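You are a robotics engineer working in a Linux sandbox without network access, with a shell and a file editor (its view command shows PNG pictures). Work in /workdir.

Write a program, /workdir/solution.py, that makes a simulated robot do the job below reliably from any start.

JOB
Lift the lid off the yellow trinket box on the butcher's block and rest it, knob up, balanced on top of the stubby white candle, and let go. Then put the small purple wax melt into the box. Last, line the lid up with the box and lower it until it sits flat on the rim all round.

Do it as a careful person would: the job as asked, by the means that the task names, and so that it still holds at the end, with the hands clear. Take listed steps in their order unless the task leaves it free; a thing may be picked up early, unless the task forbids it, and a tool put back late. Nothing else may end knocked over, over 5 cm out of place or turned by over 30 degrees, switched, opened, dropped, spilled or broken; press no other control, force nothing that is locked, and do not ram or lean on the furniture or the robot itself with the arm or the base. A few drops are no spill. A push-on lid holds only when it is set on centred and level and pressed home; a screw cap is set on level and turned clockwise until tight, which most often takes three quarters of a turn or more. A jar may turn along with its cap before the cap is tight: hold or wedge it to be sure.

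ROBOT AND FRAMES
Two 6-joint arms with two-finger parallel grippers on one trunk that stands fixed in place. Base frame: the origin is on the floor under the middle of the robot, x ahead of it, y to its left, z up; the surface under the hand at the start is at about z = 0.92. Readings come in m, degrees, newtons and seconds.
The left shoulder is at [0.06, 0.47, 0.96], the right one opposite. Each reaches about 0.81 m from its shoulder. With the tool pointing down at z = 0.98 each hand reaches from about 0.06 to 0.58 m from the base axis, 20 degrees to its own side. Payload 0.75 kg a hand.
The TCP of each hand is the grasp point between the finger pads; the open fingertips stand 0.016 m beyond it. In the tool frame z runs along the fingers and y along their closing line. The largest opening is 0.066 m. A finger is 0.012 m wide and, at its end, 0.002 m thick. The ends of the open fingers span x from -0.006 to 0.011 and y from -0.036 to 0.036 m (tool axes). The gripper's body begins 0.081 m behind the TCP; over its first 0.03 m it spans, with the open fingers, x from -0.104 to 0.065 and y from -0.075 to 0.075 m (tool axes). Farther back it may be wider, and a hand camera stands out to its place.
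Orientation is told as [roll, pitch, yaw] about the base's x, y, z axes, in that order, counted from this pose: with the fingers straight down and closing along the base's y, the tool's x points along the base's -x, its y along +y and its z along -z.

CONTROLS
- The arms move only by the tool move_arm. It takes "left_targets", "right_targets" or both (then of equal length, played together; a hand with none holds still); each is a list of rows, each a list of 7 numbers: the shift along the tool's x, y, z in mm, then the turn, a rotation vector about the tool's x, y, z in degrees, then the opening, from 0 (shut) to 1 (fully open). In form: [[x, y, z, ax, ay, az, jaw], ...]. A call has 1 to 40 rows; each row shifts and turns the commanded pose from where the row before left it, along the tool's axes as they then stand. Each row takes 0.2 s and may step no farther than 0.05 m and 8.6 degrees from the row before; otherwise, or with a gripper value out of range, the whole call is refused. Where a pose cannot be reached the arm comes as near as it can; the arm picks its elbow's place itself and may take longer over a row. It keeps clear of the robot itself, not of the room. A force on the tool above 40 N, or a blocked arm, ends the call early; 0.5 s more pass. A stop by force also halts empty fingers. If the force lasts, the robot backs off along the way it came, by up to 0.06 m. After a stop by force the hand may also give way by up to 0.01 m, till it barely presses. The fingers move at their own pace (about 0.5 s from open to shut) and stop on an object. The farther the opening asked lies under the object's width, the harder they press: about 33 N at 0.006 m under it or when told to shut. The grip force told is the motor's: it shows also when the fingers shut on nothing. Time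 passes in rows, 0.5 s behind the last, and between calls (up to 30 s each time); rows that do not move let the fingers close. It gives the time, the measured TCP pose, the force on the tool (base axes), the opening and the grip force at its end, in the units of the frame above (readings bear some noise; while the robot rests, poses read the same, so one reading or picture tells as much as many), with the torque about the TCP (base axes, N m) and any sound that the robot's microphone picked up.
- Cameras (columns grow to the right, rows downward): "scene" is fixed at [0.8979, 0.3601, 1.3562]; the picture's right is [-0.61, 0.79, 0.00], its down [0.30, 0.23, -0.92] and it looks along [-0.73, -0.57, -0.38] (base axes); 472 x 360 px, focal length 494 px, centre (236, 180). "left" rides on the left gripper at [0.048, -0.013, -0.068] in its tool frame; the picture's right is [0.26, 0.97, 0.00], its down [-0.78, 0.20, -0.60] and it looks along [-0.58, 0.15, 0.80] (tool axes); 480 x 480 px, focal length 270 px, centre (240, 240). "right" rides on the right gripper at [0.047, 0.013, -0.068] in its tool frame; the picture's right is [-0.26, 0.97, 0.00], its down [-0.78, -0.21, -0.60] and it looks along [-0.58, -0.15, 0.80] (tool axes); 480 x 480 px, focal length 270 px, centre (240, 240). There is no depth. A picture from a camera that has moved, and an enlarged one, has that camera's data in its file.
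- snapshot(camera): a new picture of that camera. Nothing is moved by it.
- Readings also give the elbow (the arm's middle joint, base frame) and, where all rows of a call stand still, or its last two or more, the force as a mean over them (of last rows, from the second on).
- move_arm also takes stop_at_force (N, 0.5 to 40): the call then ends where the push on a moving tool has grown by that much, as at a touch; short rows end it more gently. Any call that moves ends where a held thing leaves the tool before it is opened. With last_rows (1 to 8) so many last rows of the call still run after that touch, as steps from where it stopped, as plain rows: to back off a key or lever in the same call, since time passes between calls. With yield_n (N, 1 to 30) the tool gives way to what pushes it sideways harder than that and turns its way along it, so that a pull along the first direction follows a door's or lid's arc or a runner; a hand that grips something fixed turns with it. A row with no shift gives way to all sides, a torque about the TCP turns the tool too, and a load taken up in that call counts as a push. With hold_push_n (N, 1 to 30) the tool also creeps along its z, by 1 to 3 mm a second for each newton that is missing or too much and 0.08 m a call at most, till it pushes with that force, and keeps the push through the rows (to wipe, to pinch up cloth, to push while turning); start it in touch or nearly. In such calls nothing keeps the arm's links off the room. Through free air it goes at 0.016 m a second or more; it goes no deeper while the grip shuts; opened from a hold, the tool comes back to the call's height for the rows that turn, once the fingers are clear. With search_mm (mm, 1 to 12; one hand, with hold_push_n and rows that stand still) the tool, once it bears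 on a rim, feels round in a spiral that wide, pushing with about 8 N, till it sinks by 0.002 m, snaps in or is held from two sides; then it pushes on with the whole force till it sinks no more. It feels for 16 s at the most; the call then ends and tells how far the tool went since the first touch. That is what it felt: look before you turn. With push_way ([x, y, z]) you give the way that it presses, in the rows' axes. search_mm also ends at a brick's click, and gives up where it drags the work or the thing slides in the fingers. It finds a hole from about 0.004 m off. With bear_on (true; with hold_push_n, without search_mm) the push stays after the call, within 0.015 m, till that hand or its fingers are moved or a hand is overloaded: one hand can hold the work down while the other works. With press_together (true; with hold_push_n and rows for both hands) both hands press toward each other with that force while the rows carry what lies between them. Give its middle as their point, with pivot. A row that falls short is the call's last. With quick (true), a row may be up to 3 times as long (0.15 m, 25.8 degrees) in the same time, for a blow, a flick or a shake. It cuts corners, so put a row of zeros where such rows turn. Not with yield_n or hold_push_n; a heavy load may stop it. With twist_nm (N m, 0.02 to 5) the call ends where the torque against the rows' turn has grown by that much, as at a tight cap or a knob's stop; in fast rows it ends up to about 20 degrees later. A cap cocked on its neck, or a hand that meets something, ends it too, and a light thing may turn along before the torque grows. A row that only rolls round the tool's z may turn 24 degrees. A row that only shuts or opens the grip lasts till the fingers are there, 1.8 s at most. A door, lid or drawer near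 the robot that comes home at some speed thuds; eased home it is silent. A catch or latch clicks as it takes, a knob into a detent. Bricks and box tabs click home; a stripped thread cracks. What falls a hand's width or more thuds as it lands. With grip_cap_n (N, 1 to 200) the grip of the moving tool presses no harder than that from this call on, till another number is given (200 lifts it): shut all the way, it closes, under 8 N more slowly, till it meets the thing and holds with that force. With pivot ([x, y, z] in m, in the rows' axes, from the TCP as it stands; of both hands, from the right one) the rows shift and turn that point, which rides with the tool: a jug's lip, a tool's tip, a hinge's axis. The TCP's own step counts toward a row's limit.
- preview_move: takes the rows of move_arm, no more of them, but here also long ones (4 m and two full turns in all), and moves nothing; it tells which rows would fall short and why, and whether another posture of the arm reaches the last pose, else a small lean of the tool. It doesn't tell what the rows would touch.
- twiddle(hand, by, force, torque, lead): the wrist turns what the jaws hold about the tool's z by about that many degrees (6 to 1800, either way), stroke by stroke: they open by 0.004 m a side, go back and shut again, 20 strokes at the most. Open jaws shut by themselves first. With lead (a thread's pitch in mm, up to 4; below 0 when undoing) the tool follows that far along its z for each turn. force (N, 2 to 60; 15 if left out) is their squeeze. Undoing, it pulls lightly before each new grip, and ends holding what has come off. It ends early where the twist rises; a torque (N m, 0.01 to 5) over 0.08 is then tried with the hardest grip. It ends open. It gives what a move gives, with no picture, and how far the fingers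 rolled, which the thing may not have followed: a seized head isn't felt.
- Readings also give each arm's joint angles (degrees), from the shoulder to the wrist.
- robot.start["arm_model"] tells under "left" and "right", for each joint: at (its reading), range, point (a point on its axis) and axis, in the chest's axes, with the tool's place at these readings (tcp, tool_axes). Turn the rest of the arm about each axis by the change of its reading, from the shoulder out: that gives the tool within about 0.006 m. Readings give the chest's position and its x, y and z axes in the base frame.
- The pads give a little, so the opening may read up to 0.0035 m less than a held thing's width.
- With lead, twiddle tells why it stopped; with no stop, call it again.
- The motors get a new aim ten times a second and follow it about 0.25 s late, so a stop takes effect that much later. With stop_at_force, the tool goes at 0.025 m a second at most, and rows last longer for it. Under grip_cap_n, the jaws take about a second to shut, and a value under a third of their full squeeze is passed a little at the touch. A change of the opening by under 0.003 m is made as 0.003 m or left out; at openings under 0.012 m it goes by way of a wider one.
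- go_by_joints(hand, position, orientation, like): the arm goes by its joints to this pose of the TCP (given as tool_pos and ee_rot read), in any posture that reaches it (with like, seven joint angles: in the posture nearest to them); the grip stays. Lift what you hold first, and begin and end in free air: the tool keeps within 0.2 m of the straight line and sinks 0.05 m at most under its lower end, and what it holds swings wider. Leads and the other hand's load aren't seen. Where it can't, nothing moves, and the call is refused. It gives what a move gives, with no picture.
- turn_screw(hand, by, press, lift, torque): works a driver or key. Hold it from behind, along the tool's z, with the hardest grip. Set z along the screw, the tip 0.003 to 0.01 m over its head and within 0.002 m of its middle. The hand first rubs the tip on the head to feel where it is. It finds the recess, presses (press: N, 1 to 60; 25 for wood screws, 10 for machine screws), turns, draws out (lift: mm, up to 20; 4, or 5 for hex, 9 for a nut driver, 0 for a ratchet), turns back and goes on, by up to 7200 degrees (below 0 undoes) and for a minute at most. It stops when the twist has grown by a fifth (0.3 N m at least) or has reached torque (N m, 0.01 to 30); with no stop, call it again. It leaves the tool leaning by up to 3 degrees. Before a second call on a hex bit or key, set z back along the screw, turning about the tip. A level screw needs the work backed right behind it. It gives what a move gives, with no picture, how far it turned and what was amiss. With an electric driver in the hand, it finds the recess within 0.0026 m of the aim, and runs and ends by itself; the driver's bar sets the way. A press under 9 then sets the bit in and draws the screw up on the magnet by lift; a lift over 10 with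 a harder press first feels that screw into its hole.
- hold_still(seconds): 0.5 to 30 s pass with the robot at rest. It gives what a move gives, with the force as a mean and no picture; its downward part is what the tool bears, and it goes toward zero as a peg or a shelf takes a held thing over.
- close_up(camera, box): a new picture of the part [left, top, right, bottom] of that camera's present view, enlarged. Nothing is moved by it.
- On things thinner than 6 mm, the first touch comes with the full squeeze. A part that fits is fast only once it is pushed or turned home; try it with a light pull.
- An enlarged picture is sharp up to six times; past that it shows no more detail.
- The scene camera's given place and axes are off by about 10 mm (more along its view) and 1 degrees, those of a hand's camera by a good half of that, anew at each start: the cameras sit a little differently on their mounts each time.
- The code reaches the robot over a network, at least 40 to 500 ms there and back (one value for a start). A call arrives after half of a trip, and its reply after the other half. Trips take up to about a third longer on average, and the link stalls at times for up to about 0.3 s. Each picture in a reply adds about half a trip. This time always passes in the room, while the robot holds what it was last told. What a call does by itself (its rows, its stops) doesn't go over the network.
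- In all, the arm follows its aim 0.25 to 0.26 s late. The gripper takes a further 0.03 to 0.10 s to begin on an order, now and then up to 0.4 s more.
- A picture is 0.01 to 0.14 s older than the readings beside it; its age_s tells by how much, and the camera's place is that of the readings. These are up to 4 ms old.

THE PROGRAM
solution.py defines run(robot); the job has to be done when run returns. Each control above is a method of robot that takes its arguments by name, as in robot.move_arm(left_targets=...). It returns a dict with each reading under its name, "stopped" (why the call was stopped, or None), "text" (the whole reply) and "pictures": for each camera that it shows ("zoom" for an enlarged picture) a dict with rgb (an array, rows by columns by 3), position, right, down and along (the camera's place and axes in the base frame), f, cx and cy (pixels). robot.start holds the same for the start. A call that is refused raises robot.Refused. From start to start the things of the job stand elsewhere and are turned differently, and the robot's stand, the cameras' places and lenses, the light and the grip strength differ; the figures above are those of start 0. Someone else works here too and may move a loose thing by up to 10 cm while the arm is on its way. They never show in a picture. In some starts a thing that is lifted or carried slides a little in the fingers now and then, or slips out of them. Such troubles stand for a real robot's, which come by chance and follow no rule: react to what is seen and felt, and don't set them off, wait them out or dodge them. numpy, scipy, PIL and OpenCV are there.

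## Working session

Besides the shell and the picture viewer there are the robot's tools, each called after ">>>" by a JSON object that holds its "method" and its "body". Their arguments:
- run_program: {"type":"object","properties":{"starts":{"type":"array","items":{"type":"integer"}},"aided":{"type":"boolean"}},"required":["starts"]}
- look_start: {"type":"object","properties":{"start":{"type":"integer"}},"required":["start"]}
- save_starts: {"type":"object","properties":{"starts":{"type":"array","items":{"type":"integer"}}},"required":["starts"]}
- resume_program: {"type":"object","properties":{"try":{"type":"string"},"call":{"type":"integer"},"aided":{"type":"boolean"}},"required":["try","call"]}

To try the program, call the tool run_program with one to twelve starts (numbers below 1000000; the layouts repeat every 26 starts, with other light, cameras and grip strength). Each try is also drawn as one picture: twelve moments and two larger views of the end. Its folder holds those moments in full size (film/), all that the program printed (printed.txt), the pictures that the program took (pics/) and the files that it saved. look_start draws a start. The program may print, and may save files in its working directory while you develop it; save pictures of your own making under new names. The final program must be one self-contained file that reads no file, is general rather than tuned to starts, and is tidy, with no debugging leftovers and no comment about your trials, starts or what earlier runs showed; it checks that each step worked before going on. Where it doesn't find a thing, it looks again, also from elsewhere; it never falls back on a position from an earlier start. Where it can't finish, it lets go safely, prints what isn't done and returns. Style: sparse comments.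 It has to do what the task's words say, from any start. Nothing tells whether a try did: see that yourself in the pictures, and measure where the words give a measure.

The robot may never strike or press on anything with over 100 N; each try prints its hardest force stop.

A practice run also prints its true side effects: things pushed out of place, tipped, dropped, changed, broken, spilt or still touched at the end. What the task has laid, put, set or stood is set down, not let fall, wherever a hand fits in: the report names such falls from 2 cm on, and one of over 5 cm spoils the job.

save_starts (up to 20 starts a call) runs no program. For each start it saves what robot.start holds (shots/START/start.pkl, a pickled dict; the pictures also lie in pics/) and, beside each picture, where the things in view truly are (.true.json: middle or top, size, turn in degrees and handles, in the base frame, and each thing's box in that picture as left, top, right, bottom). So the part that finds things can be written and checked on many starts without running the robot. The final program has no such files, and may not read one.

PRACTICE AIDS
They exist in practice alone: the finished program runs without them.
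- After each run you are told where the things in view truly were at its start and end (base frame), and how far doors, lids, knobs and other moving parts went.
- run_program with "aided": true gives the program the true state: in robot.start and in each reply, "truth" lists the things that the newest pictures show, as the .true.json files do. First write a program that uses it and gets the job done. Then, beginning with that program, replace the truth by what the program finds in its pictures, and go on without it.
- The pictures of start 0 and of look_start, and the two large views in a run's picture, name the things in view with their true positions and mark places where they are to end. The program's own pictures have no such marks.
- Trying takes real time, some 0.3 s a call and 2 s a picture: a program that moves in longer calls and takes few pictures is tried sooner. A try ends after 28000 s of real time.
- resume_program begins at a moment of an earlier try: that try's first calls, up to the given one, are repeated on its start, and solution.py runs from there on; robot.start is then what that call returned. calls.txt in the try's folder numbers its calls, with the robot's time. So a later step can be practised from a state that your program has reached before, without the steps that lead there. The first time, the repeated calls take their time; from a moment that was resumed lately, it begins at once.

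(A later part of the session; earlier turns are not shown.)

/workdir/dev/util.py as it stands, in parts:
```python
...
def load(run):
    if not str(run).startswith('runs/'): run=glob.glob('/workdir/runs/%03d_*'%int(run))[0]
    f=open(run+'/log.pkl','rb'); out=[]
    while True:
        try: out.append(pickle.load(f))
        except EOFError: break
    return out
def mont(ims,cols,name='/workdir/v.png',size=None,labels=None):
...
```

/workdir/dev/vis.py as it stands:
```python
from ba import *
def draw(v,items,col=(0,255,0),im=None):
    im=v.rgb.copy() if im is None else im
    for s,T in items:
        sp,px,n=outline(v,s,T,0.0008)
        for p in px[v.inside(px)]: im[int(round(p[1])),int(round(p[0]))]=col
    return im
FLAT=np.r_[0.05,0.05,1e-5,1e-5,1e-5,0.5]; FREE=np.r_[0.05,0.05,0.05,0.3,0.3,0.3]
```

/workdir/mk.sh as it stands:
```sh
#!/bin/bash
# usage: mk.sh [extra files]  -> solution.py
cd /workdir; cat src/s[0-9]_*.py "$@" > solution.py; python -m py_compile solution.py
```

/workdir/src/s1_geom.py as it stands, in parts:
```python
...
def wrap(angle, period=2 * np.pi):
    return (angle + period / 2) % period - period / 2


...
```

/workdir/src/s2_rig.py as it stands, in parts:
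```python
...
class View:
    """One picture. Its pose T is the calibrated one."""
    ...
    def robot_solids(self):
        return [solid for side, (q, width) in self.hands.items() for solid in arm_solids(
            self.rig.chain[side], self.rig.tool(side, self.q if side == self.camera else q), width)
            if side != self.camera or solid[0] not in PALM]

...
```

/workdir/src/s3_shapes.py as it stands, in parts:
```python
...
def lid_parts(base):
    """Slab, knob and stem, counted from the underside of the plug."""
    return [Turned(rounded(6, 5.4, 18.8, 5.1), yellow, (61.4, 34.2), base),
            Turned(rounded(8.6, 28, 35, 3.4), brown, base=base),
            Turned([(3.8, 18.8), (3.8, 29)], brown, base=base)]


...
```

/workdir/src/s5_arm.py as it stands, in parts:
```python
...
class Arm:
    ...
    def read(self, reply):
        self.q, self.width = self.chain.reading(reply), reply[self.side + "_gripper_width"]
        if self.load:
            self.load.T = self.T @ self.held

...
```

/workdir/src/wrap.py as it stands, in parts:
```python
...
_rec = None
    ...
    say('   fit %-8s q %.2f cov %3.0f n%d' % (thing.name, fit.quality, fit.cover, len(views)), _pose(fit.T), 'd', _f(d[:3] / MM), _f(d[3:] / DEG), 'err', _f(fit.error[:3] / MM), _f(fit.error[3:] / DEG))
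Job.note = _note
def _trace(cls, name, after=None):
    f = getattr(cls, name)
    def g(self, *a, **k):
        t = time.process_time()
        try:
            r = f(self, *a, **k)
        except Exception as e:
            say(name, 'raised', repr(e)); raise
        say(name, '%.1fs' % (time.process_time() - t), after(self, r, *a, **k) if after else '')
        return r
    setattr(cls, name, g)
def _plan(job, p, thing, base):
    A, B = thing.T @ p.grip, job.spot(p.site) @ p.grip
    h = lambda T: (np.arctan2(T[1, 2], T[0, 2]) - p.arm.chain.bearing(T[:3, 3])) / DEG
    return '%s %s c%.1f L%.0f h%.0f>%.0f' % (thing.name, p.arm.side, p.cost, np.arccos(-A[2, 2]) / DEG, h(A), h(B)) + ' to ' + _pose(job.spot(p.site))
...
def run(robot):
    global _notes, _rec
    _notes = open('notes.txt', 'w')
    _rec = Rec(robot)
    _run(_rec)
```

View /workdir/runs/010_start1/film.png

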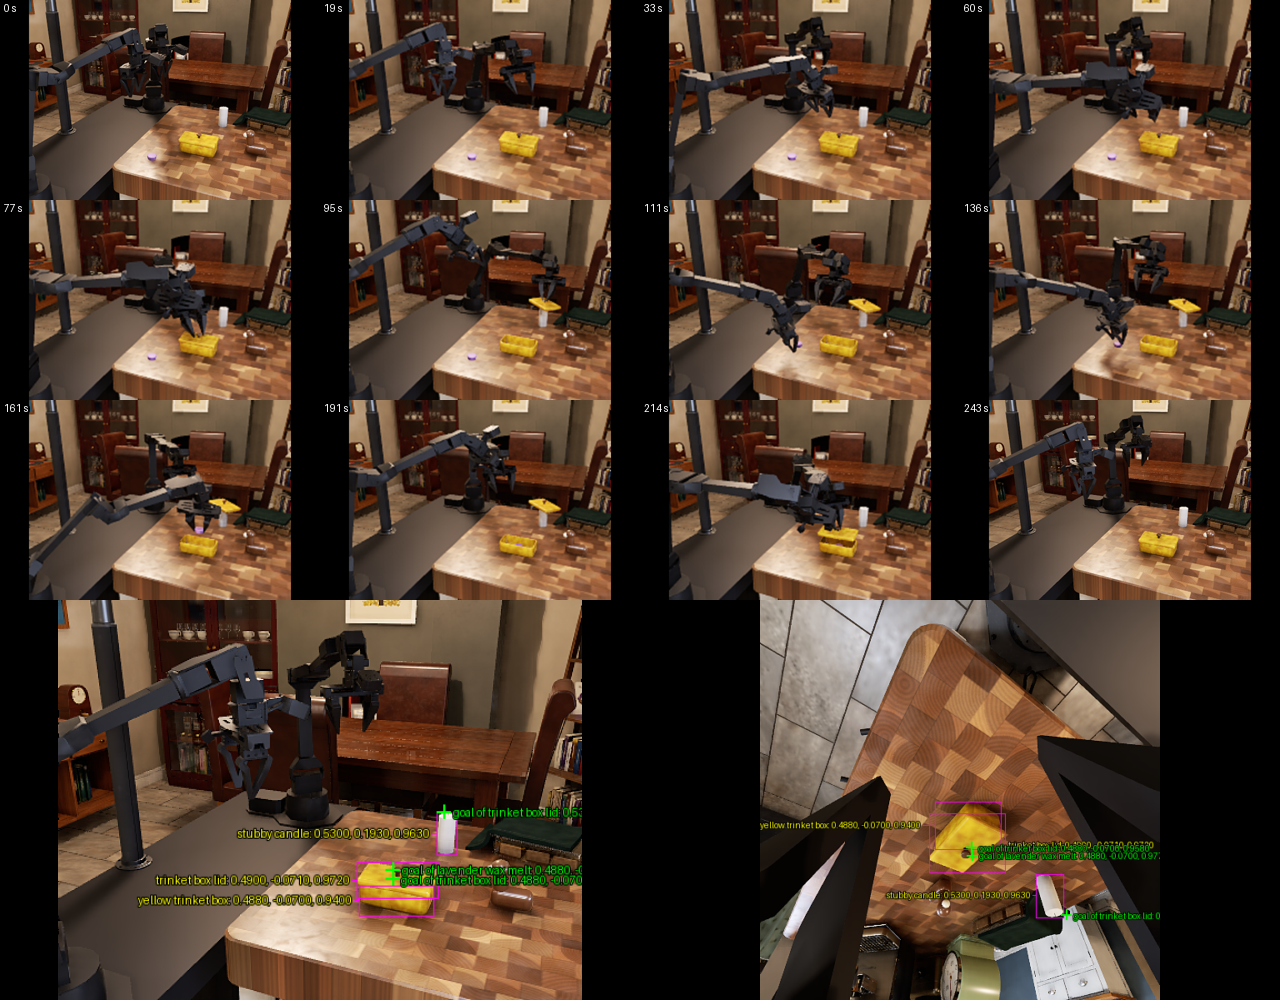

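```bash
cd /workdir
python - <<'EOF'
p='/workdir/src/wrap.py'; s=open(p).read()
s=s.replace("""Job.note = _note
""","""Job.note = _note
_check = Job.check
def _checked(self, arm, needed, *a, **k):
    first = _rec.n
    before = {t.name: t.T for t in self.things}
    try:
        return _check(self, arm, needed, *a, **k)
    finally:
        slack = [(v.camera, v.given, v.slack) for v in self.rig.views[-2:]]
        pickle.dump(dict(first=first, last=_rec.n, x=self.rig.x, slack=slack, side=arm.side, needed=[t.name for t in needed],
                         before=before, after={t.name: t.T for t in self.things}, load=arm.load.name if arm.load else None,
                         hands={a.side: (a.q, a.width) for a in self.arms}), _checks)
        _checks.flush()
Job.check = _checked
""")
s=s.replace("global _notes, _rec\n","global _notes, _rec, _checks\n    _checks = open('checks.pkl', 'wb')\n")
open(p,'w').write(s)
EOF
cat > dev/replay.py <<'EOF'
from vis import *
import os, copy
def rd(path):
    f=open(path,'rb'); out=[]
    while True:
        try: out.append(pickle.load(f))
        except EOFError: return out
def checks(run):
    """list of dicts with views rebuilt by the current code"""
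    L=load(run); rig0=Rig(L[0][2]); rig0.sift=rig0.matcher=None; out=[]
    for c in rd(run+'/checks.pkl'):
        rig=copy.copy(rig0); rig.x=c['x']; c['views']=[]; c['rig']=rig
        for n,k,r in L[c['first']+1:c['last']+1]:
            for cam,p in r['pictures'].items():
                v=View(rig,k['camera'],p,c['hands'])
                for cc,g,sl in c['slack']:
                    if cc==v.camera and np.allclose(g,v.given): v.slack=sl
                c['views'].append(v)
        out.append(c)
    return out
PARTS=lambda:{'box':[BOX],'lid':lid_parts(0),'candle':[CANDLE],'wax melt':[MELT]}
def overlay(c,robot=True,when='after'):
    ims=[]; P=PARTS()
    for v in c['views']:
        im=v.rgb.copy()
        for name in P:
            T=c[when][name] if c[when][name] is not None else c['before'][name]
            if T is not None: draw(v,[(p,T) for p in P[name]],im=im)
        if robot: draw(v,v.robot_solids(),(255,0,0),im)
        ims.append(im)
    return ims
class Fake:
    class Refused(Exception): pass
    def __init__(s,L): s.L=L; s.start=L[0][2]; s.i=0
    def __getattr__(s,name):
        def call(**kw):
            s.i+=1; n,k,r=s.L[s.i]; assert n==name,(s.i,n,name); return r
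        return call
def rerun(run,src=None):
    L=load(run); g={}; code=open(src or run+'/solution.py').read(); os.makedirs('/tmp/rr',exist_ok=True); os.chdir('/tmp/rr')
    try: exec(compile(code,'sol','exec'),g); g['run'](Fake(L))
    finally: os.chdir('/workdir')
if __name__=='__main__':
    run=sys.argv[1]; C=checks(run); want=[int(a) for a in sys.argv[2:]]
    if not want: print([(c['last'],c['needed']) for c in C])
    else:
        ims=[];lab=[]
        for c in C:
            if c['last'] in want:
                o=overlay(c); o+=[np.zeros_like(o[0])]*(3-len(o)); ims+=o; lab+=[c['last']]*3
        mont(ims,3,labels=lab)
EOF
./mk.sh src/wrap.py; python -c "
import sys; sys.path.insert(0,'dev')
from replay import *
rerun('runs/010_start1','/workdir/solution.py')"; cp /tmp/rr/checks.pkl runs/010_start1/; python dev/replay.py runs/010_start1;  python dev/replay.py runs/010_start1 99 117 127
```

```text
Done: rest the lid on the candle
Moving the wax melt: not where it was expected: wax melt.
Moving the wax melt: not where it was expected: wax melt.
Done: put the wax melt into the box
Done: close the box with its lid
[(36, ['lid']), (45, ['lid']), (53, ['lid', 'candle']), (58, ['lid', 'candle']), (66, ['lid', 'candle']), (71, ['wax melt']), (85, ['wax melt']), (90, ['wax melt']), (99, ['wax melt', 'box']), (108, ['wax melt', 'box']), (117, ['wax melt', 'box']), (127, ['wax melt', 'box']), (133, ['lid']), (139, ['lid']), (147, ['lid', 'box']), (154, ['lid', 'box']), (164, ['lid', 'box'])]
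```

View /workdir/v.png

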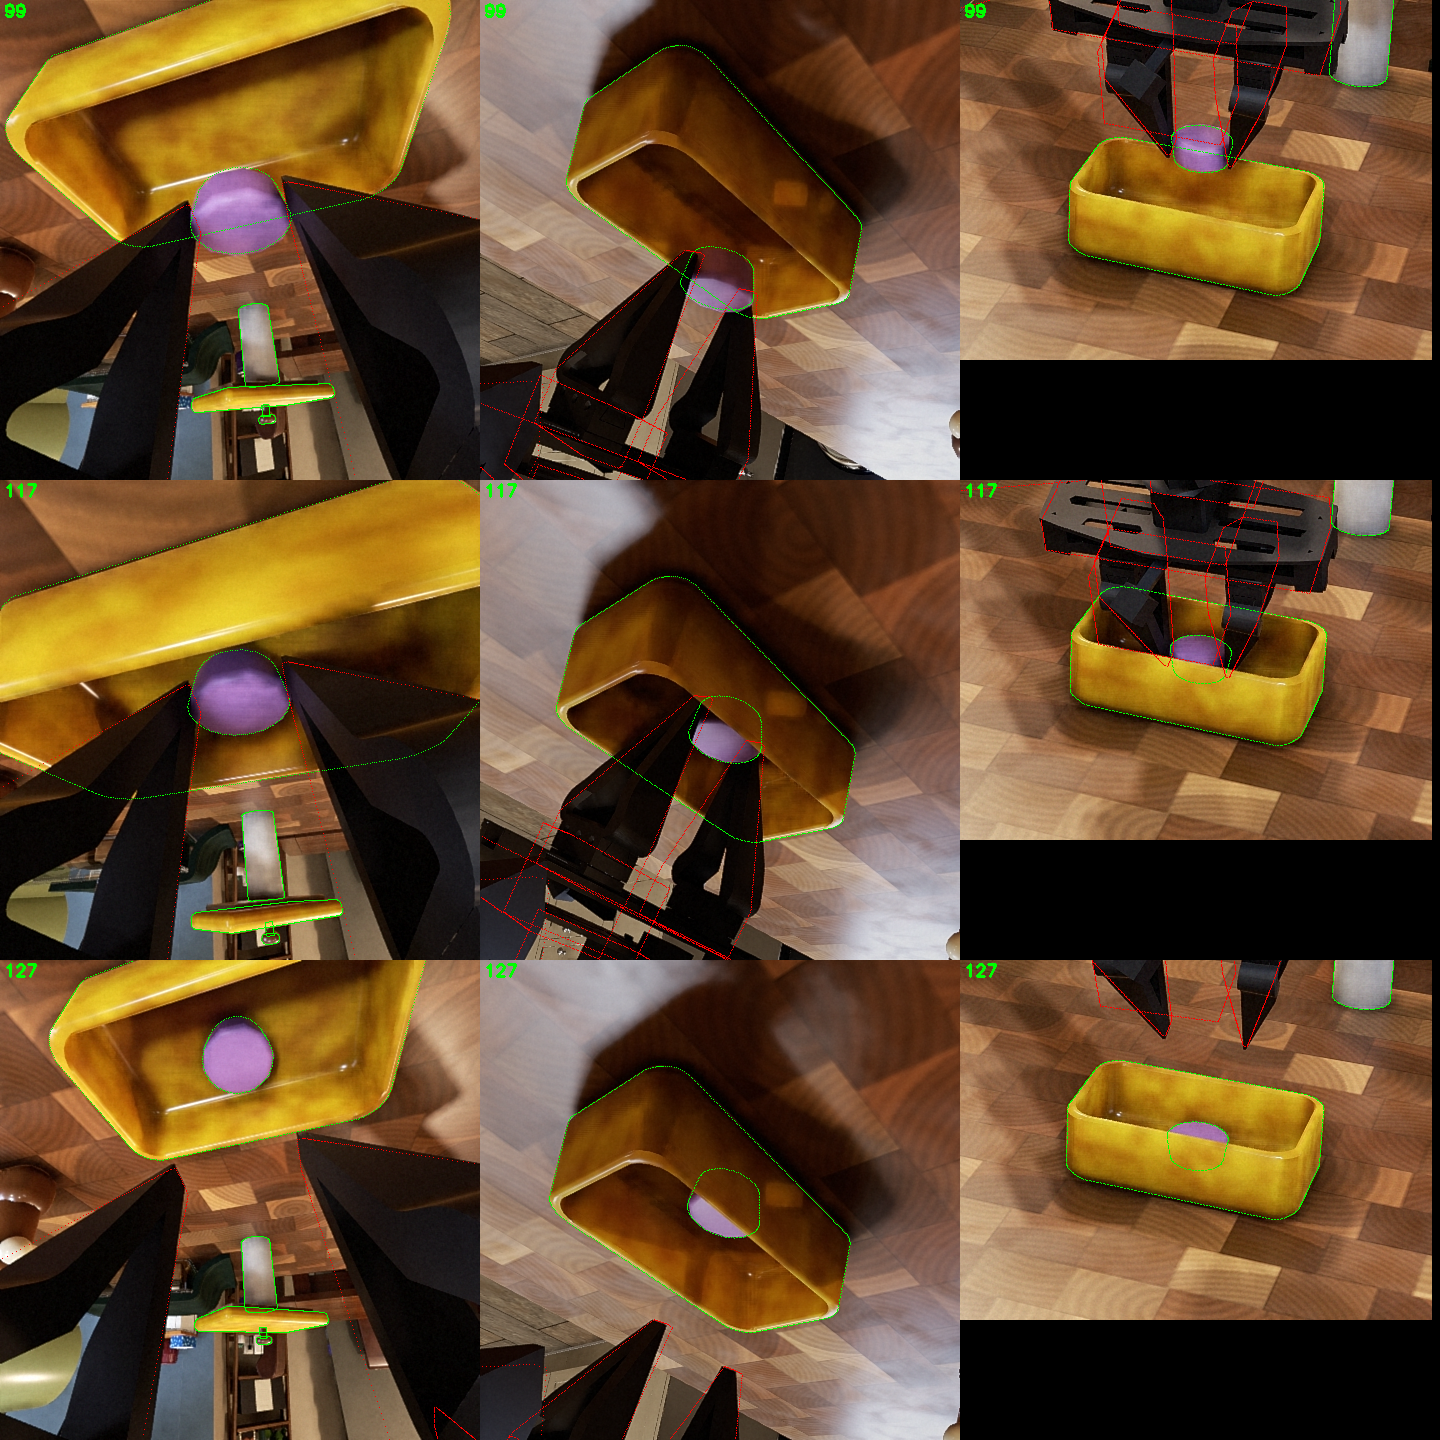

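>>> {"method": "run_program", "body": {"starts": [0,2,3,4,9,13]}}

```text
start 0: the program crashed; ended at 528 s after 304 calls; force stops 0; side effects: trinket lid is still touched; picture: runs/011_start0/film.png
truly, at the start (base frame, m): trinket box lid middle [0.54, -0.12, 0.972], turned 0.0 degrees; stubby candle middle [0.385, 0.004, 0.962], turned 115.0 degrees; lavender wax melt middle [0.355, -0.094, 0.927], turned 100.0 degrees; yellow trinket box middle [0.54, -0.12, 0.94], turned 0.0 degrees
truly, at the end (base frame, m): trinket box lid middle [0.509, -0.003, 0.962], turned 0.0 degrees; stubby candle middle [0.385, 0.004, 0.962], turned 115.0 degrees; lavender wax melt middle [0.355, -0.094, 0.927], turned 100.0 degrees; yellow trinket box middle [0.54, -0.12, 0.94], turned 0.0 degrees; dog figurine middle [0.734, -0.06, 0.966], turned 0.0 degrees; flapjack middle [0.724, 0.184, 0.937], turned -15.0 degrees; dark green cloth middle [0.738, 0.23, 0.961], its own corners [[0.622, 0.167, 0.923], [0.834, 0.123, 0.975], [0.863, 0.272, 0.943], [0.654, 0.33, 0.926]], 84% lying open; clear food box lid middle [0.785, 0.2, 0.968], turned -12.0 degrees; flapjack middle [0.779, 0.173, 0.937], turned -9.0 degrees; clear food box middle [0.785, 0.2, 0.944], turned -12.0 degrees; flapjack middle [0.791, 0.227, 0.937], turned -15.0 degrees; flapjack middle [0.834, 0.161, 0.937], turned -12.0 degrees; flapjack middle [0.846, 0.216, 0.937], turned -9.0 degrees
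Moving the lid: not where it was expected: candle.
Moving the lid: not where it was expected: candle.
Moving the lid: not where it was expected: candle.
Moving the lid: not where it was expected: candle.
Moving the lid: not where it was expected: candle.
Moving the lid: not where it was expected: candle.
Moving the lid: not where it was expected: candle.
Moving the lid: not where it was expected: candle.
Stopping: the lid would not come to rest at the candle. Not done: rest the lid on the candle; put the wax melt into the box; close the box with its lid
Traceback (most recent call last):
  File "solution.py", line 1292, in run
    _run(_rec)
    ~~~~^^^^^^
  File "solution.py", line 1221, in run
    job.withdraw()
    ~~~~~~~~~~~~^^
  File "solution.py", line 1204, in withdraw
    self.place(arm, self.choose(arm.load, None).site)
    ~~~~~~~~~~^^^^^^^^^^^^^^^^^^^^^^^^^^^^^^^^^^^^^^^
  File "solution.py", line 1267, in g
    r = f(self, *a, **k)
  File "solution.py", line 1144, in place
    self.check(arm, needed)
    ~~~~~~~~~~^^^^^^^^^^^^^
  File "solution.py", line 1254, in _checked
    return _check(self, arm, needed, *a, **k)
  File "solution.py", line 970, in check
    fit = Fit(thing, thing.T, views, self.solids(thing), freedom, 14 if thing is arm.load else 9)
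  File "solution.py", line 610, in __init__
    rows = [self.measure(view, part, width, around + [s for s in thing.solids(self.T) if s[0] is not part])
            ~~~~~~~~~~~~^^^^^^^^^^^^^^^^^^^^^^^^^^^^^^^^^^^^^^^^^^^^^^^^^^^^^^^^^^^^^^^^^^^^^^^^^^^^^^^^^^^
  File "solution.py", line 622, in measure
    found = edges(view, solid, self.T, hiders, reach)
  File "solution.py", line 573, in edges
    spots, pixels, normals = outline(view, solid, T, spacing)
                             ~~~~~~~^^^^^^^^^^^^^^^^^^^^^^^^^
  File "solution.py", line 545, in outline
    points, pixels = hull_pixels(view, solid, T)
                     ~~~~~~~~~~~^^^^^^^^^^^^^^^^
  File "solution.py", line 523, in hull_pixels
    points = apply(T, solid.points)
  File "solution.py", line 51, in apply
    return np.asarray(points) @ T[:3, :3].T + T[:3, 3]
                                ~^^^^^^^^
TypeError: 'NoneType' object is not subscriptable

start 2: the program ran to its end; ended at 441 s after 324 calls; force stops 0; side effects: none; picture: runs/011_start2/film.png
truly, at the start (base frame, m): trinket box lid middle [0.49, 0.03, 0.972], turned 0.0 degrees; stubby candle middle [0.584, 0.136, 0.962], turned -115.0 degrees; lavender wax melt middle [0.368, 0.019, 0.927], turned 64.0 degrees; yellow trinket box middle [0.49, 0.03, 0.94], turned 0.0 degrees; dog figurine middle [0.684, 0.09, 0.966], turned 0.0 degrees; flapjack middle [0.674, 0.334, 0.937], turned -15.0 degrees
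truly, at the end (base frame, m): trinket box lid middle [0.589, 0.138, 1.022], turned -39.0 degrees; stubby candle middle [0.584, 0.136, 0.963], turned -115.0 degrees; lavender wax melt middle [0.319, 0.0, 0.927], turned 20.0 degrees; yellow trinket box middle [0.489, 0.046, 0.94], turned 6.0 degrees
truly, parts that move: left block drawer slides from 0 (shut) to 343 (open) mm: 0 at the start, 0 to 0 on the way, 0 at the end; espresso mode dial turns from 0 (shut) to 120 (open) degrees: 0 at the start, 0 to 0 on the way, 0 at the end
Done: rest the lid on the candle
Moving the wax melt: the left hand does not settle.
Moving the wax melt: the left hand does not settle.
Moving the wax melt: the left hand does not settle.
Stopping: the wax melt would not come to rest at the box. Not done: put the wax melt into the box; close the box with its lid

start 3: the program crashed; ended at 279 s after 168 calls; force stops 0; side effects: table candle tipped; table candle was pushed out of place; trinket lid is still touched; trinket lid does not stay where it was left; picture: runs/011_start3/film.png
truly, at the start (base frame, m): trinket box lid middle [0.54, -0.12, 0.972], turned 0.0 degrees; stubby candle middle [0.442, -0.006, 0.962], turned -165.0 degrees; lavender wax melt middle [0.323, -0.099, 0.927], turned 28.0 degrees; yellow trinket box middle [0.54, -0.12, 0.94], turned 0.0 degrees
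truly, at the end (base frame, m): trinket box lid middle [0.35, 0.029, 0.965], turned 89.0 degrees; stubby candle middle [0.415, -0.061, 0.939], turned 138.0 degrees; lavender wax melt middle [0.323, -0.099, 0.927], turned 28.0 degrees; yellow trinket box middle [0.54, -0.12, 0.94], turned 0.0 degrees; dog figurine middle [0.734, -0.06, 0.966], turned 0.0 degrees; flapjack middle [0.724, 0.184, 0.937], turned -15.0 degrees; dark green cloth middle [0.738, 0.23, 0.961], its own corners [[0.622, 0.167, 0.923], [0.834, 0.123, 0.975], [0.863, 0.272, 0.943], [0.654, 0.33, 0.926]], 84% lying open
truly, parts that move: scale cradle slides from -3 (shut) to 18 (open) mm: 0 at the start, 0 to 0 on the way, 0 at the end
Moving the lid: not where it was expected: candle.
Moving the lid: the right hand does not settle.
Moving the lid: not where it was expected: candle.
Stopping: cannot find the candle. Not done: rest the lid on the candle; put the wax melt into the box; close the box with its lid
Traceback (most recent call last):
  File "solution.py", line 1292, in run
    _run(_rec)
    ~~~~^^^^^^
  File "solution.py", line 1221, in run
    job.withdraw()
    ~~~~~~~~~~~~^^
  File "solution.py", line 1204, in withdraw
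    self.place(arm, self.choose(arm.load, None).site)
    ~~~~~~~~~~^^^^^^^^^^^^^^^^^^^^^^^^^^^^^^^^^^^^^^^
  File "solution.py", line 1267, in g
    r = f(self, *a, **k)
  File "solution.py", line 1144, in place
    self.check(arm, needed)
    ~~~~~~~~~~^^^^^^^^^^^^^
  File "solution.py", line 1254, in _checked
    return _check(self, arm, needed, *a, **k)
  File "solution.py", line 970, in check
    fit = Fit(thing, thing.T, views, self.solids(thing), freedom, 14 if thing is arm.load else 9)
  File "solution.py", line 610, in __init__
    rows = [self.measure(view, part, width, around + [s for s in thing.solids(self.T) if s[0] is not part])
            ~~~~~~~~~~~~^^^^^^^^^^^^^^^^^^^^^^^^^^^^^^^^^^^^^^^^^^^^^^^^^^^^^^^^^^^^^^^^^^^^^^^^^^^^^^^^^^^
  File "solution.py", line 622, in measure
    found = edges(view, solid, self.T, hiders, reach)
  File "solution.py", line 573, in edges
    spots, pixels, normals = outline(view, solid, T, spacing)
                             ~~~~~~~^^^^^^^^^^^^^^^^^^^^^^^^^
  File "solution.py", line 545, in outline
    points, pixels = hull_pixels(view, solid, T)
                     ~~~~~~~~~~~^^^^^^^^^^^^^^^^
  File "solution.py", line 523, in hull_pixels
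    points = apply(T, solid.points)
  File "solution.py", line 51, in apply
    return np.asarray(points) @ T[:3, :3].T + T[:3, 3]
                                ~^^^^^^^^
TypeError: 'NoneType' object is not subscriptable

start 4: the program ran to its end; ended at 487 s after 257 calls; force stops 0; side effects: none; picture: runs/011_start4/film.png
truly, at the start (base frame, m): trinket box lid middle [0.54, 0.08, 0.972], turned 0.0 degrees; stubby candle middle [0.527, 0.328, 0.962], turned -25.0 degrees; lavender wax melt middle [0.349, -0.011, 0.927], turned 6.0 degrees; yellow trinket box middle [0.54, 0.08, 0.94], turned 0.0 degrees
truly, at the end (base frame, m): trinket box lid middle [0.528, 0.327, 1.022], turned 15.0 degrees; stubby candle middle [0.527, 0.328, 0.963], turned -25.0 degrees; lavender wax melt middle [0.316, 0.061, 0.927], turned -175.0 degrees; yellow trinket box middle [0.537, 0.087, 0.94], turned 2.0 degrees
truly, parts that move: left block drawer slides from 0 (shut) to 343 (open) mm: 0 at the start, 0 to 0 on the way, 0 at the end
Done: rest the lid on the candle
Moving the wax melt: the left hand does not settle.
Moving the wax melt: not where it was expected: wax melt.
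Moving the wax melt: the left hand does not settle.
Moving the wax melt: not where it was expected: wax melt.
Moving the wax melt: not where it was expected: wax melt.
Moving the wax melt: not where it was expected: wax melt.
Stopping: the wax melt would not come to rest at the box. Not done: put the wax melt into the box; close the box with its lid

start 9: the program ran to its end; ended at 453 s after 340 calls; force stops 0; side effects: none; picture: runs/011_start9/film.png
truly, at the start (base frame, m): trinket box lid middle [0.54, 0.08, 0.972], turned 0.0 degrees; stubby candle middle [0.597, 0.277, 0.962], turned -108.0 degrees; lavender wax melt middle [0.36, -0.059, 0.927], turned 78.0 degrees; yellow trinket box middle [0.54, 0.08, 0.94], turned 0.0 degrees
truly, at the end (base frame, m): trinket box lid middle [0.598, 0.276, 1.022], turned -15.0 degrees; stubby candle middle [0.597, 0.277, 0.963], turned -108.0 degrees; lavender wax melt middle [0.338, 0.008, 0.927], turned 153.0 degrees; yellow trinket box middle [0.539, 0.088, 0.94], turned 3.0 degrees
truly, parts that move: left block drawer slides from 0 (shut) to 343 (open) mm: 0 at the start, 0 to 0 on the way, 0 at the end
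Done: rest the lid on the candle
Moving the wax melt: not where it was expected: wax melt.
Moving the wax melt: not where it was expected: wax melt.
Moving the wax melt: the left hand does not settle.
Stopping: the wax melt would not come to rest at the box. Not done: put the wax melt into the box; close the box with its lid

start 13: the program ran to its end; ended at 220 s after 154 calls; force stops 0; side effects: none; picture: runs/011_start13/film.png
truly, at the start (base frame, m): trinket box lid middle [0.49, 0.03, 0.972], turned 0.0 degrees; stubby candle middle [0.594, 0.161, 0.962], turned -41.0 degrees; lavender wax melt middle [0.419, -0.081, 0.927], turned -62.0 degrees; yellow trinket box middle [0.49, 0.03, 0.94], turned 0.0 degrees
truly, at the end (base frame, m): trinket box lid middle [0.49, 0.029, 0.972], turned 0.0 degrees; stubby candle middle [0.594, 0.161, 0.963], turned -41.0 degrees; yellow trinket box middle [0.49, 0.03, 0.94], turned 0.0 degrees
truly, parts that move: left block drawer slides from 0 (shut) to 343 (open) mm: 0 at the start, 0 to 0 on the way, 0 at the end; espresso mode dial turns from 0 (shut) to 120 (open) degrees: 0 at the start, 0 to 0 on the way, 0 at the end; group lock lever turns from 0 (shut) to 80 (open) degrees: 0.3 at the start, 0.3 to 0.3 on the way, 0.3 at the end; scale cradle slides from -3 (shut) to 18 (open) mm: 0 at the start, 0 to 0 on the way, 0 at the end
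Done: rest the lid on the candle
Moving the wax melt: not where it was expected: wax melt.
Done: put the wax melt into the box
Done: close the box with its lid
```

```bash
cd /workdir && cat > dev/n.sh <<'EOF'
#!/bin/bash
# compact notes: n.sh run [from to]
grep -v -E "^\[[0-9]+ [0-9]+s\] (rests|place [0-9]|recover [0-9])" runs/$1/notes.txt | awk -v a=${2:-0} -v b=${3:-9999} '{n=substr($1,2)+0; if(n>=a&&n<=b) print}' | sed -e 's/ err .*//' -e 's/ [0-9]*s\]/]/' -e 's/  */ /g' | grep -v -E "fit .* cov [0-9] " | cut -c1-190
EOF
chmod +x dev/n.sh; dev/n.sh 011_start0 0 85; echo; dev/n.sh 011_start3 0 110
```

```text
[32] find 3.2s box (536.0 -115.8 920.0) yaw 0.2 tilt 0.0; lid (536.0 -115.8 955.0) yaw 0.2 tilt 0.0; candle (379.9 7.7 920.0) yaw 0.0 tilt 0.0; wax melt (350.3 -90.8 920.0) yaw 0.0 tilt 0.0
[32] choose 4.5s lid right c12.0 L25 h9>4 to (379.9 7.7 1005.0) yaw 15.2 tilt 0.0
[37] fit lid q 0.88 cov 103 n3 (536.0 -116.1 955.3) yaw 0.2 tilt 0.2 d (-0.0 -0.3 0.3) (0.2 -0.2 -0.1)
[37] fit box q 0.64 cov 52 n3 (536.3 -116.0 920.0) yaw -0.5 tilt 0.0 d (0.2 -0.2 -0.0) (-0.0 0.0 -0.7)
[43] lower 0.0s off (-0.1 -0.6 0.5)(0.1 0.1 -0.0)
[44] fit lid q 0.79 cov 12 n1 (535.1 -116.3 955.6) yaw 0.2 tilt 0.4 d (-0.9 -0.1 0.3) (0.1 -0.1 0.0)
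[46] set_jaws 0.0s right to 0: 16.6 at (532.8 -119.4 996.3)
[47] pick 1.5s width 16.6
[53] fit lid q 0.83 cov 38 n3 (382.4 7.9 1031.3) yaw 15.0 tilt 0.7 d (0.2 1.0 -0.3) (-0.5 0.3 -0.2)
[53] fit candle q 0.45 cov 57 n3 (379.7 7.3 920.0) yaw -0.0 tilt 0.0 d (-0.2 -0.5 0.0) (0.0 0.0 0.0)
[53] fit box q 0.47 cov 10 n3 (535.8 -115.9 920.0) yaw 0.2 tilt 0.0 d (-0.2 -0.1 -0.0) (0.0 -0.0 -0.0)
[53] fit wax melt q 0.87 cov 28 n3 (350.2 -91.2 919.7) yaw 0.0 tilt 0.0 d (-0.2 -0.4 -0.3) (0.0 0.0 0.0)
[56] lower 0.0s off (-0.5 0.4 -0.1)(0.2 -0.2 -0.1)
[59] fit lid q 0.75 cov 28 n3 (379.2 7.4 1013.0) yaw 15.1 tilt 0.2 d (-0.1 -0.4 0.1) (-0.0 0.0 -0.0)
[59] fit candle q 0.39 cov 46 n3 (379.7 7.2 920.0) yaw -0.0 tilt 0.0 d (0.0 -0.0 0.0) (0.0 0.0 0.0)
[59] fit wax melt q 0.84 cov 16 n3 (350.2 -91.2 919.7) yaw 0.0 tilt 0.0 d (-0.1 -0.3 -0.3) (0.0 0.0 0.0)
[59] place raised Setback('not where it was expected: candle')

[31] find 3.1s box (540.7 -118.4 920.0) yaw -0.1 tilt 0.0; lid (540.7 -118.4 955.0) yaw -0.1 tilt 0.0; candle (442.6 -4.7 920.0) yaw -0.0 tilt 0.0; wax melt (324.0 -97.8 919.9) yaw -0.0 tilt
[31] choose 4.9s lid right c10.6 L30 h9>-6 to (442.6 -4.7 1005.0) yaw -0.1 tilt 0.0
[36] fit lid q 0.83 cov 78 n3 (540.5 -118.3 955.0) yaw 0.1 tilt 0.1 d (-0.2 0.1 0.0) (0.1 -0.1 0.2)
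[36] fit box q 0.52 cov 47 n3 (540.4 -118.6 920.0) yaw 0.4 tilt 0.0 d (-0.2 -0.2 0.0) (0.0 -0.0 0.5)
[38] lower 0.0s off (0.7 -0.5 0.4)(0.0 0.0 -0.2)
[39] fit lid q 0.76 cov 16 n1 (540.1 -118.8 954.9) yaw 0.0 tilt 0.2 d (-0.3 -0.4 -0.2) (0.1 -0.0 -0.1)
[41] set_jaws 0.0s right to 0: 16.8 at (537.3 -123.1 994.7)
[42] pick 1.6s width 16.8
[48] fit lid q 0.85 cov 67 n3 (444.4 -2.6 1031.5) yaw -0.3 tilt 0.4 d (-0.2 0.4 0.2) (-0.2 0.1 -0.1)
[48] fit candle q 0.43 cov 30 n3 (442.4 -5.0 920.0) yaw -0.0 tilt 0.0 d (-0.1 -0.3 0.0) (0.0 0.0 0.0)
[48] fit box q 0.70 cov 75 n3 (540.7 -118.3 920.0) yaw 0.1 tilt 0.0 d (0.1 0.1 0.0) (0.0 0.0 0.2)
[48] fit wax melt q 0.90 cov 26 n3 (324.2 -97.3 920.2) yaw -0.0 tilt 0.0 d (0.1 0.5 0.3) (0.0 0.0 0.0)
[52] lower 0.0s off (0.0 -0.4 0.6)(0.1 -0.1 -0.0)
[55] fit lid q 0.87 cov 64 n3 (442.7 -5.4 1013.4) yaw -0.1 tilt 0.2 d (0.1 -0.1 -0.2) (0.1 -0.0 0.0)
[55] fit candle q 0.32 cov 18 n3 (442.4 -5.2 920.0) yaw -0.0 tilt 0.0 d (0.0 -0.1 0.0) (0.0 0.0 0.0)
[55] fit box q 0.72 cov 61 n3 (540.7 -118.4 920.0) yaw 0.2 tilt 0.0 d (0.0 -0.0 0.0) (0.0 -0.0 0.3)
[55] fit wax melt q 0.89 cov 25 n3 (324.1 -97.5 920.2) yaw -0.0 tilt 0.0 d (0.1 0.3 0.3) (0.0 0.0 0.0)
[55] place raised Setback('not where it was expected: candle')
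[66] find 3.9s box (540.7 -118.4 920.0) yaw -0.1 tilt 0.0; lid (444.0 -5.6 1045.8) yaw -0.3 tilt 1.0; candle (612.9 332.6 920.0) yaw 0.0 tilt 0.0; wax melt (324.0 -97.8 919.9) yaw -0.0 tilt 
[66] choose 0.1s lid right c31.5 L31 h-6>75 to (350.0 30.0 920.0) yaw 90.0 tilt 0.0
[71] fit lid q 0.83 cov 50 n3 (365.8 30.9 948.0) yaw 88.6 tilt 22.9 d (11.4 0.9 0.8) (0.9 -22.4 -1.1)
[71] fit wax melt q 0.77 cov 12 n3 (324.1 -98.0 920.0) yaw -0.0 tilt 0.0 d (0.1 -0.2 0.1) (0.0 0.0 0.0)
[82] lower raised Setback('the right hand does not settle')
[82] place raised Setback('the right hand does not settle')
[85] choose 0.1s lid right c34.5 L45 h93>6 to (410.0 90.0 920.0) yaw 0.0 tilt 0.0
[91] fit lid q 0.81 cov 85 n3 (408.1 82.3 932.9) yaw 0.0 tilt 1.9 d (-0.5 -0.3 -0.2) (-0.2 -0.3 -0.2)
[91] fit box q 0.58 cov 20 n3 (541.1 -120.1 920.0) yaw 1.2 tilt 0.0 d (0.4 -1.7 0.0) (0.0 -0.0 1.3)
[95] lower 0.0s off (-0.3 -0.3 -0.9)(0.0 -0.1 -0.2)
[98] fit lid q 0.84 cov 85 n3 (409.8 89.5 926.7) yaw -0.2 tilt 0.2 d (0.0 -0.2 -0.5) (-0.0 -0.1 -0.0)
[98] fit box q 0.59 cov 12 n3 (541.2 -120.2 920.0) yaw 1.5 tilt 0.0 d (0.6 -1.8 0.0) (0.0 0.0 1.5)
[98] lower 0.0s off (-0.4 -0.5 0.7)(-0.0 -0.2 -0.2)
[99] touch_down 0.0s off (1.8 -1.1 -0.6)(0.1 -0.0 -0.0)
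[101] set_jaws 0.0s right to 36: 36.0 at (409.4 81.9 962.2)
[105] fit lid q 0.90 cov 117 n3 (417.4 85.1 920.2) yaw 0.5 tilt 0.1 d (5.5 -3.8 0.8) (-0.1 -0.1 0.5)
[105] fit box q 0.48 cov 15 n3 (541.0 -120.6 920.0) yaw 1.1 tilt 0.0 d (0.3 -2.2 0.0) (0.0 0.0 1.1)
[105] choose 3.9s lid left c31.3 L25 h-27>14 to (612.9 332.6 1005.0) yaw 74.9 tilt 0.0
```

View /workdir/runs/011_start3/film.png

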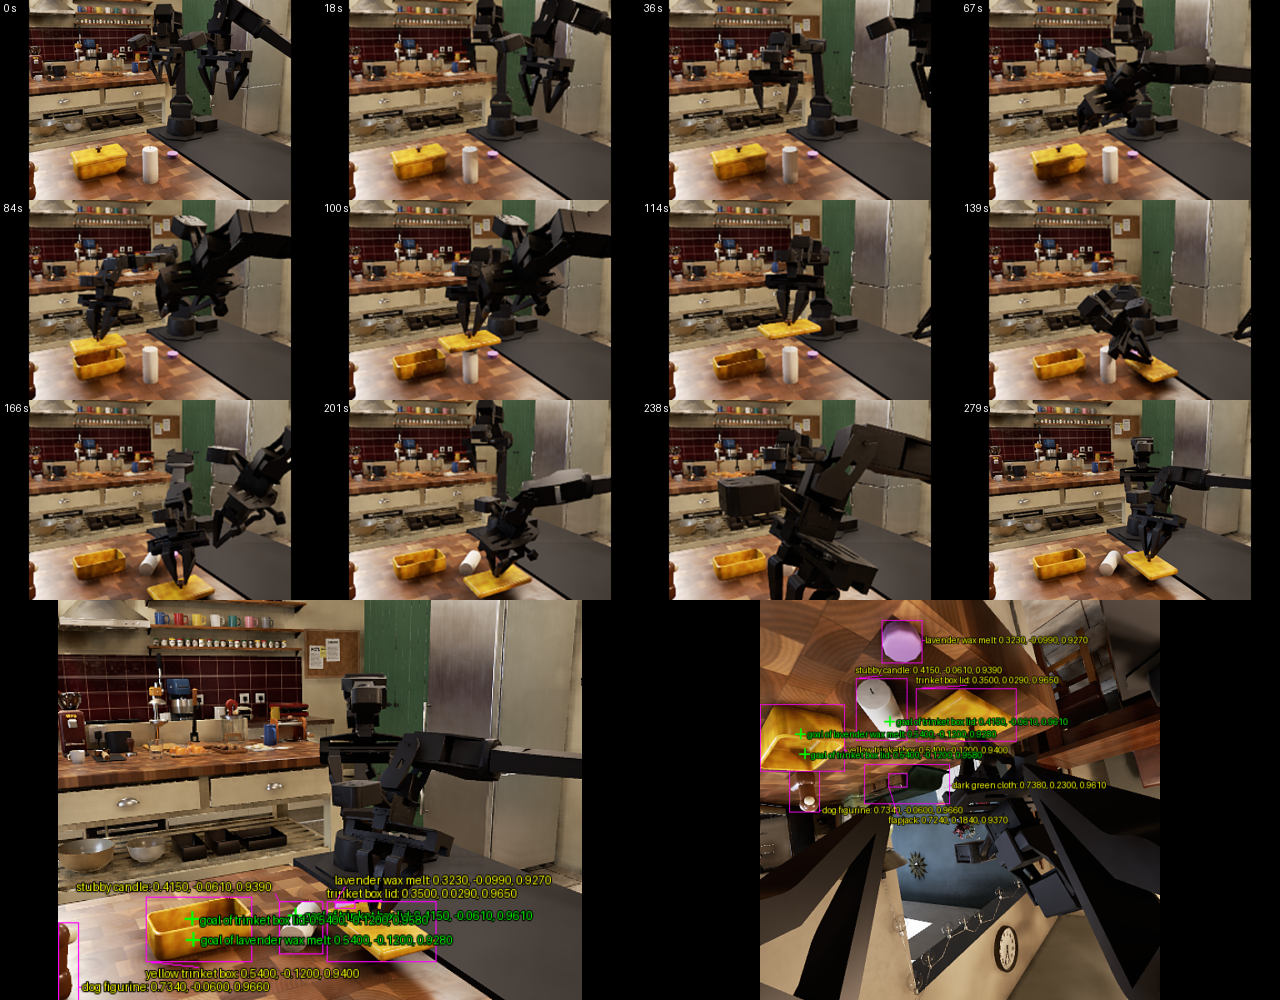

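```bash
cd /workdir && python - <<'EOF'
import sys; sys.path.insert(0,'dev')
from replay import *
ims=[]
for run,n in (('runs/011_start3',55),('runs/011_start0',59)):
    for c in checks(run):
        if c['last']==n: ims+=overlay(c,False)
mont(ims,3)
EOF
```

```text
(no output)
```

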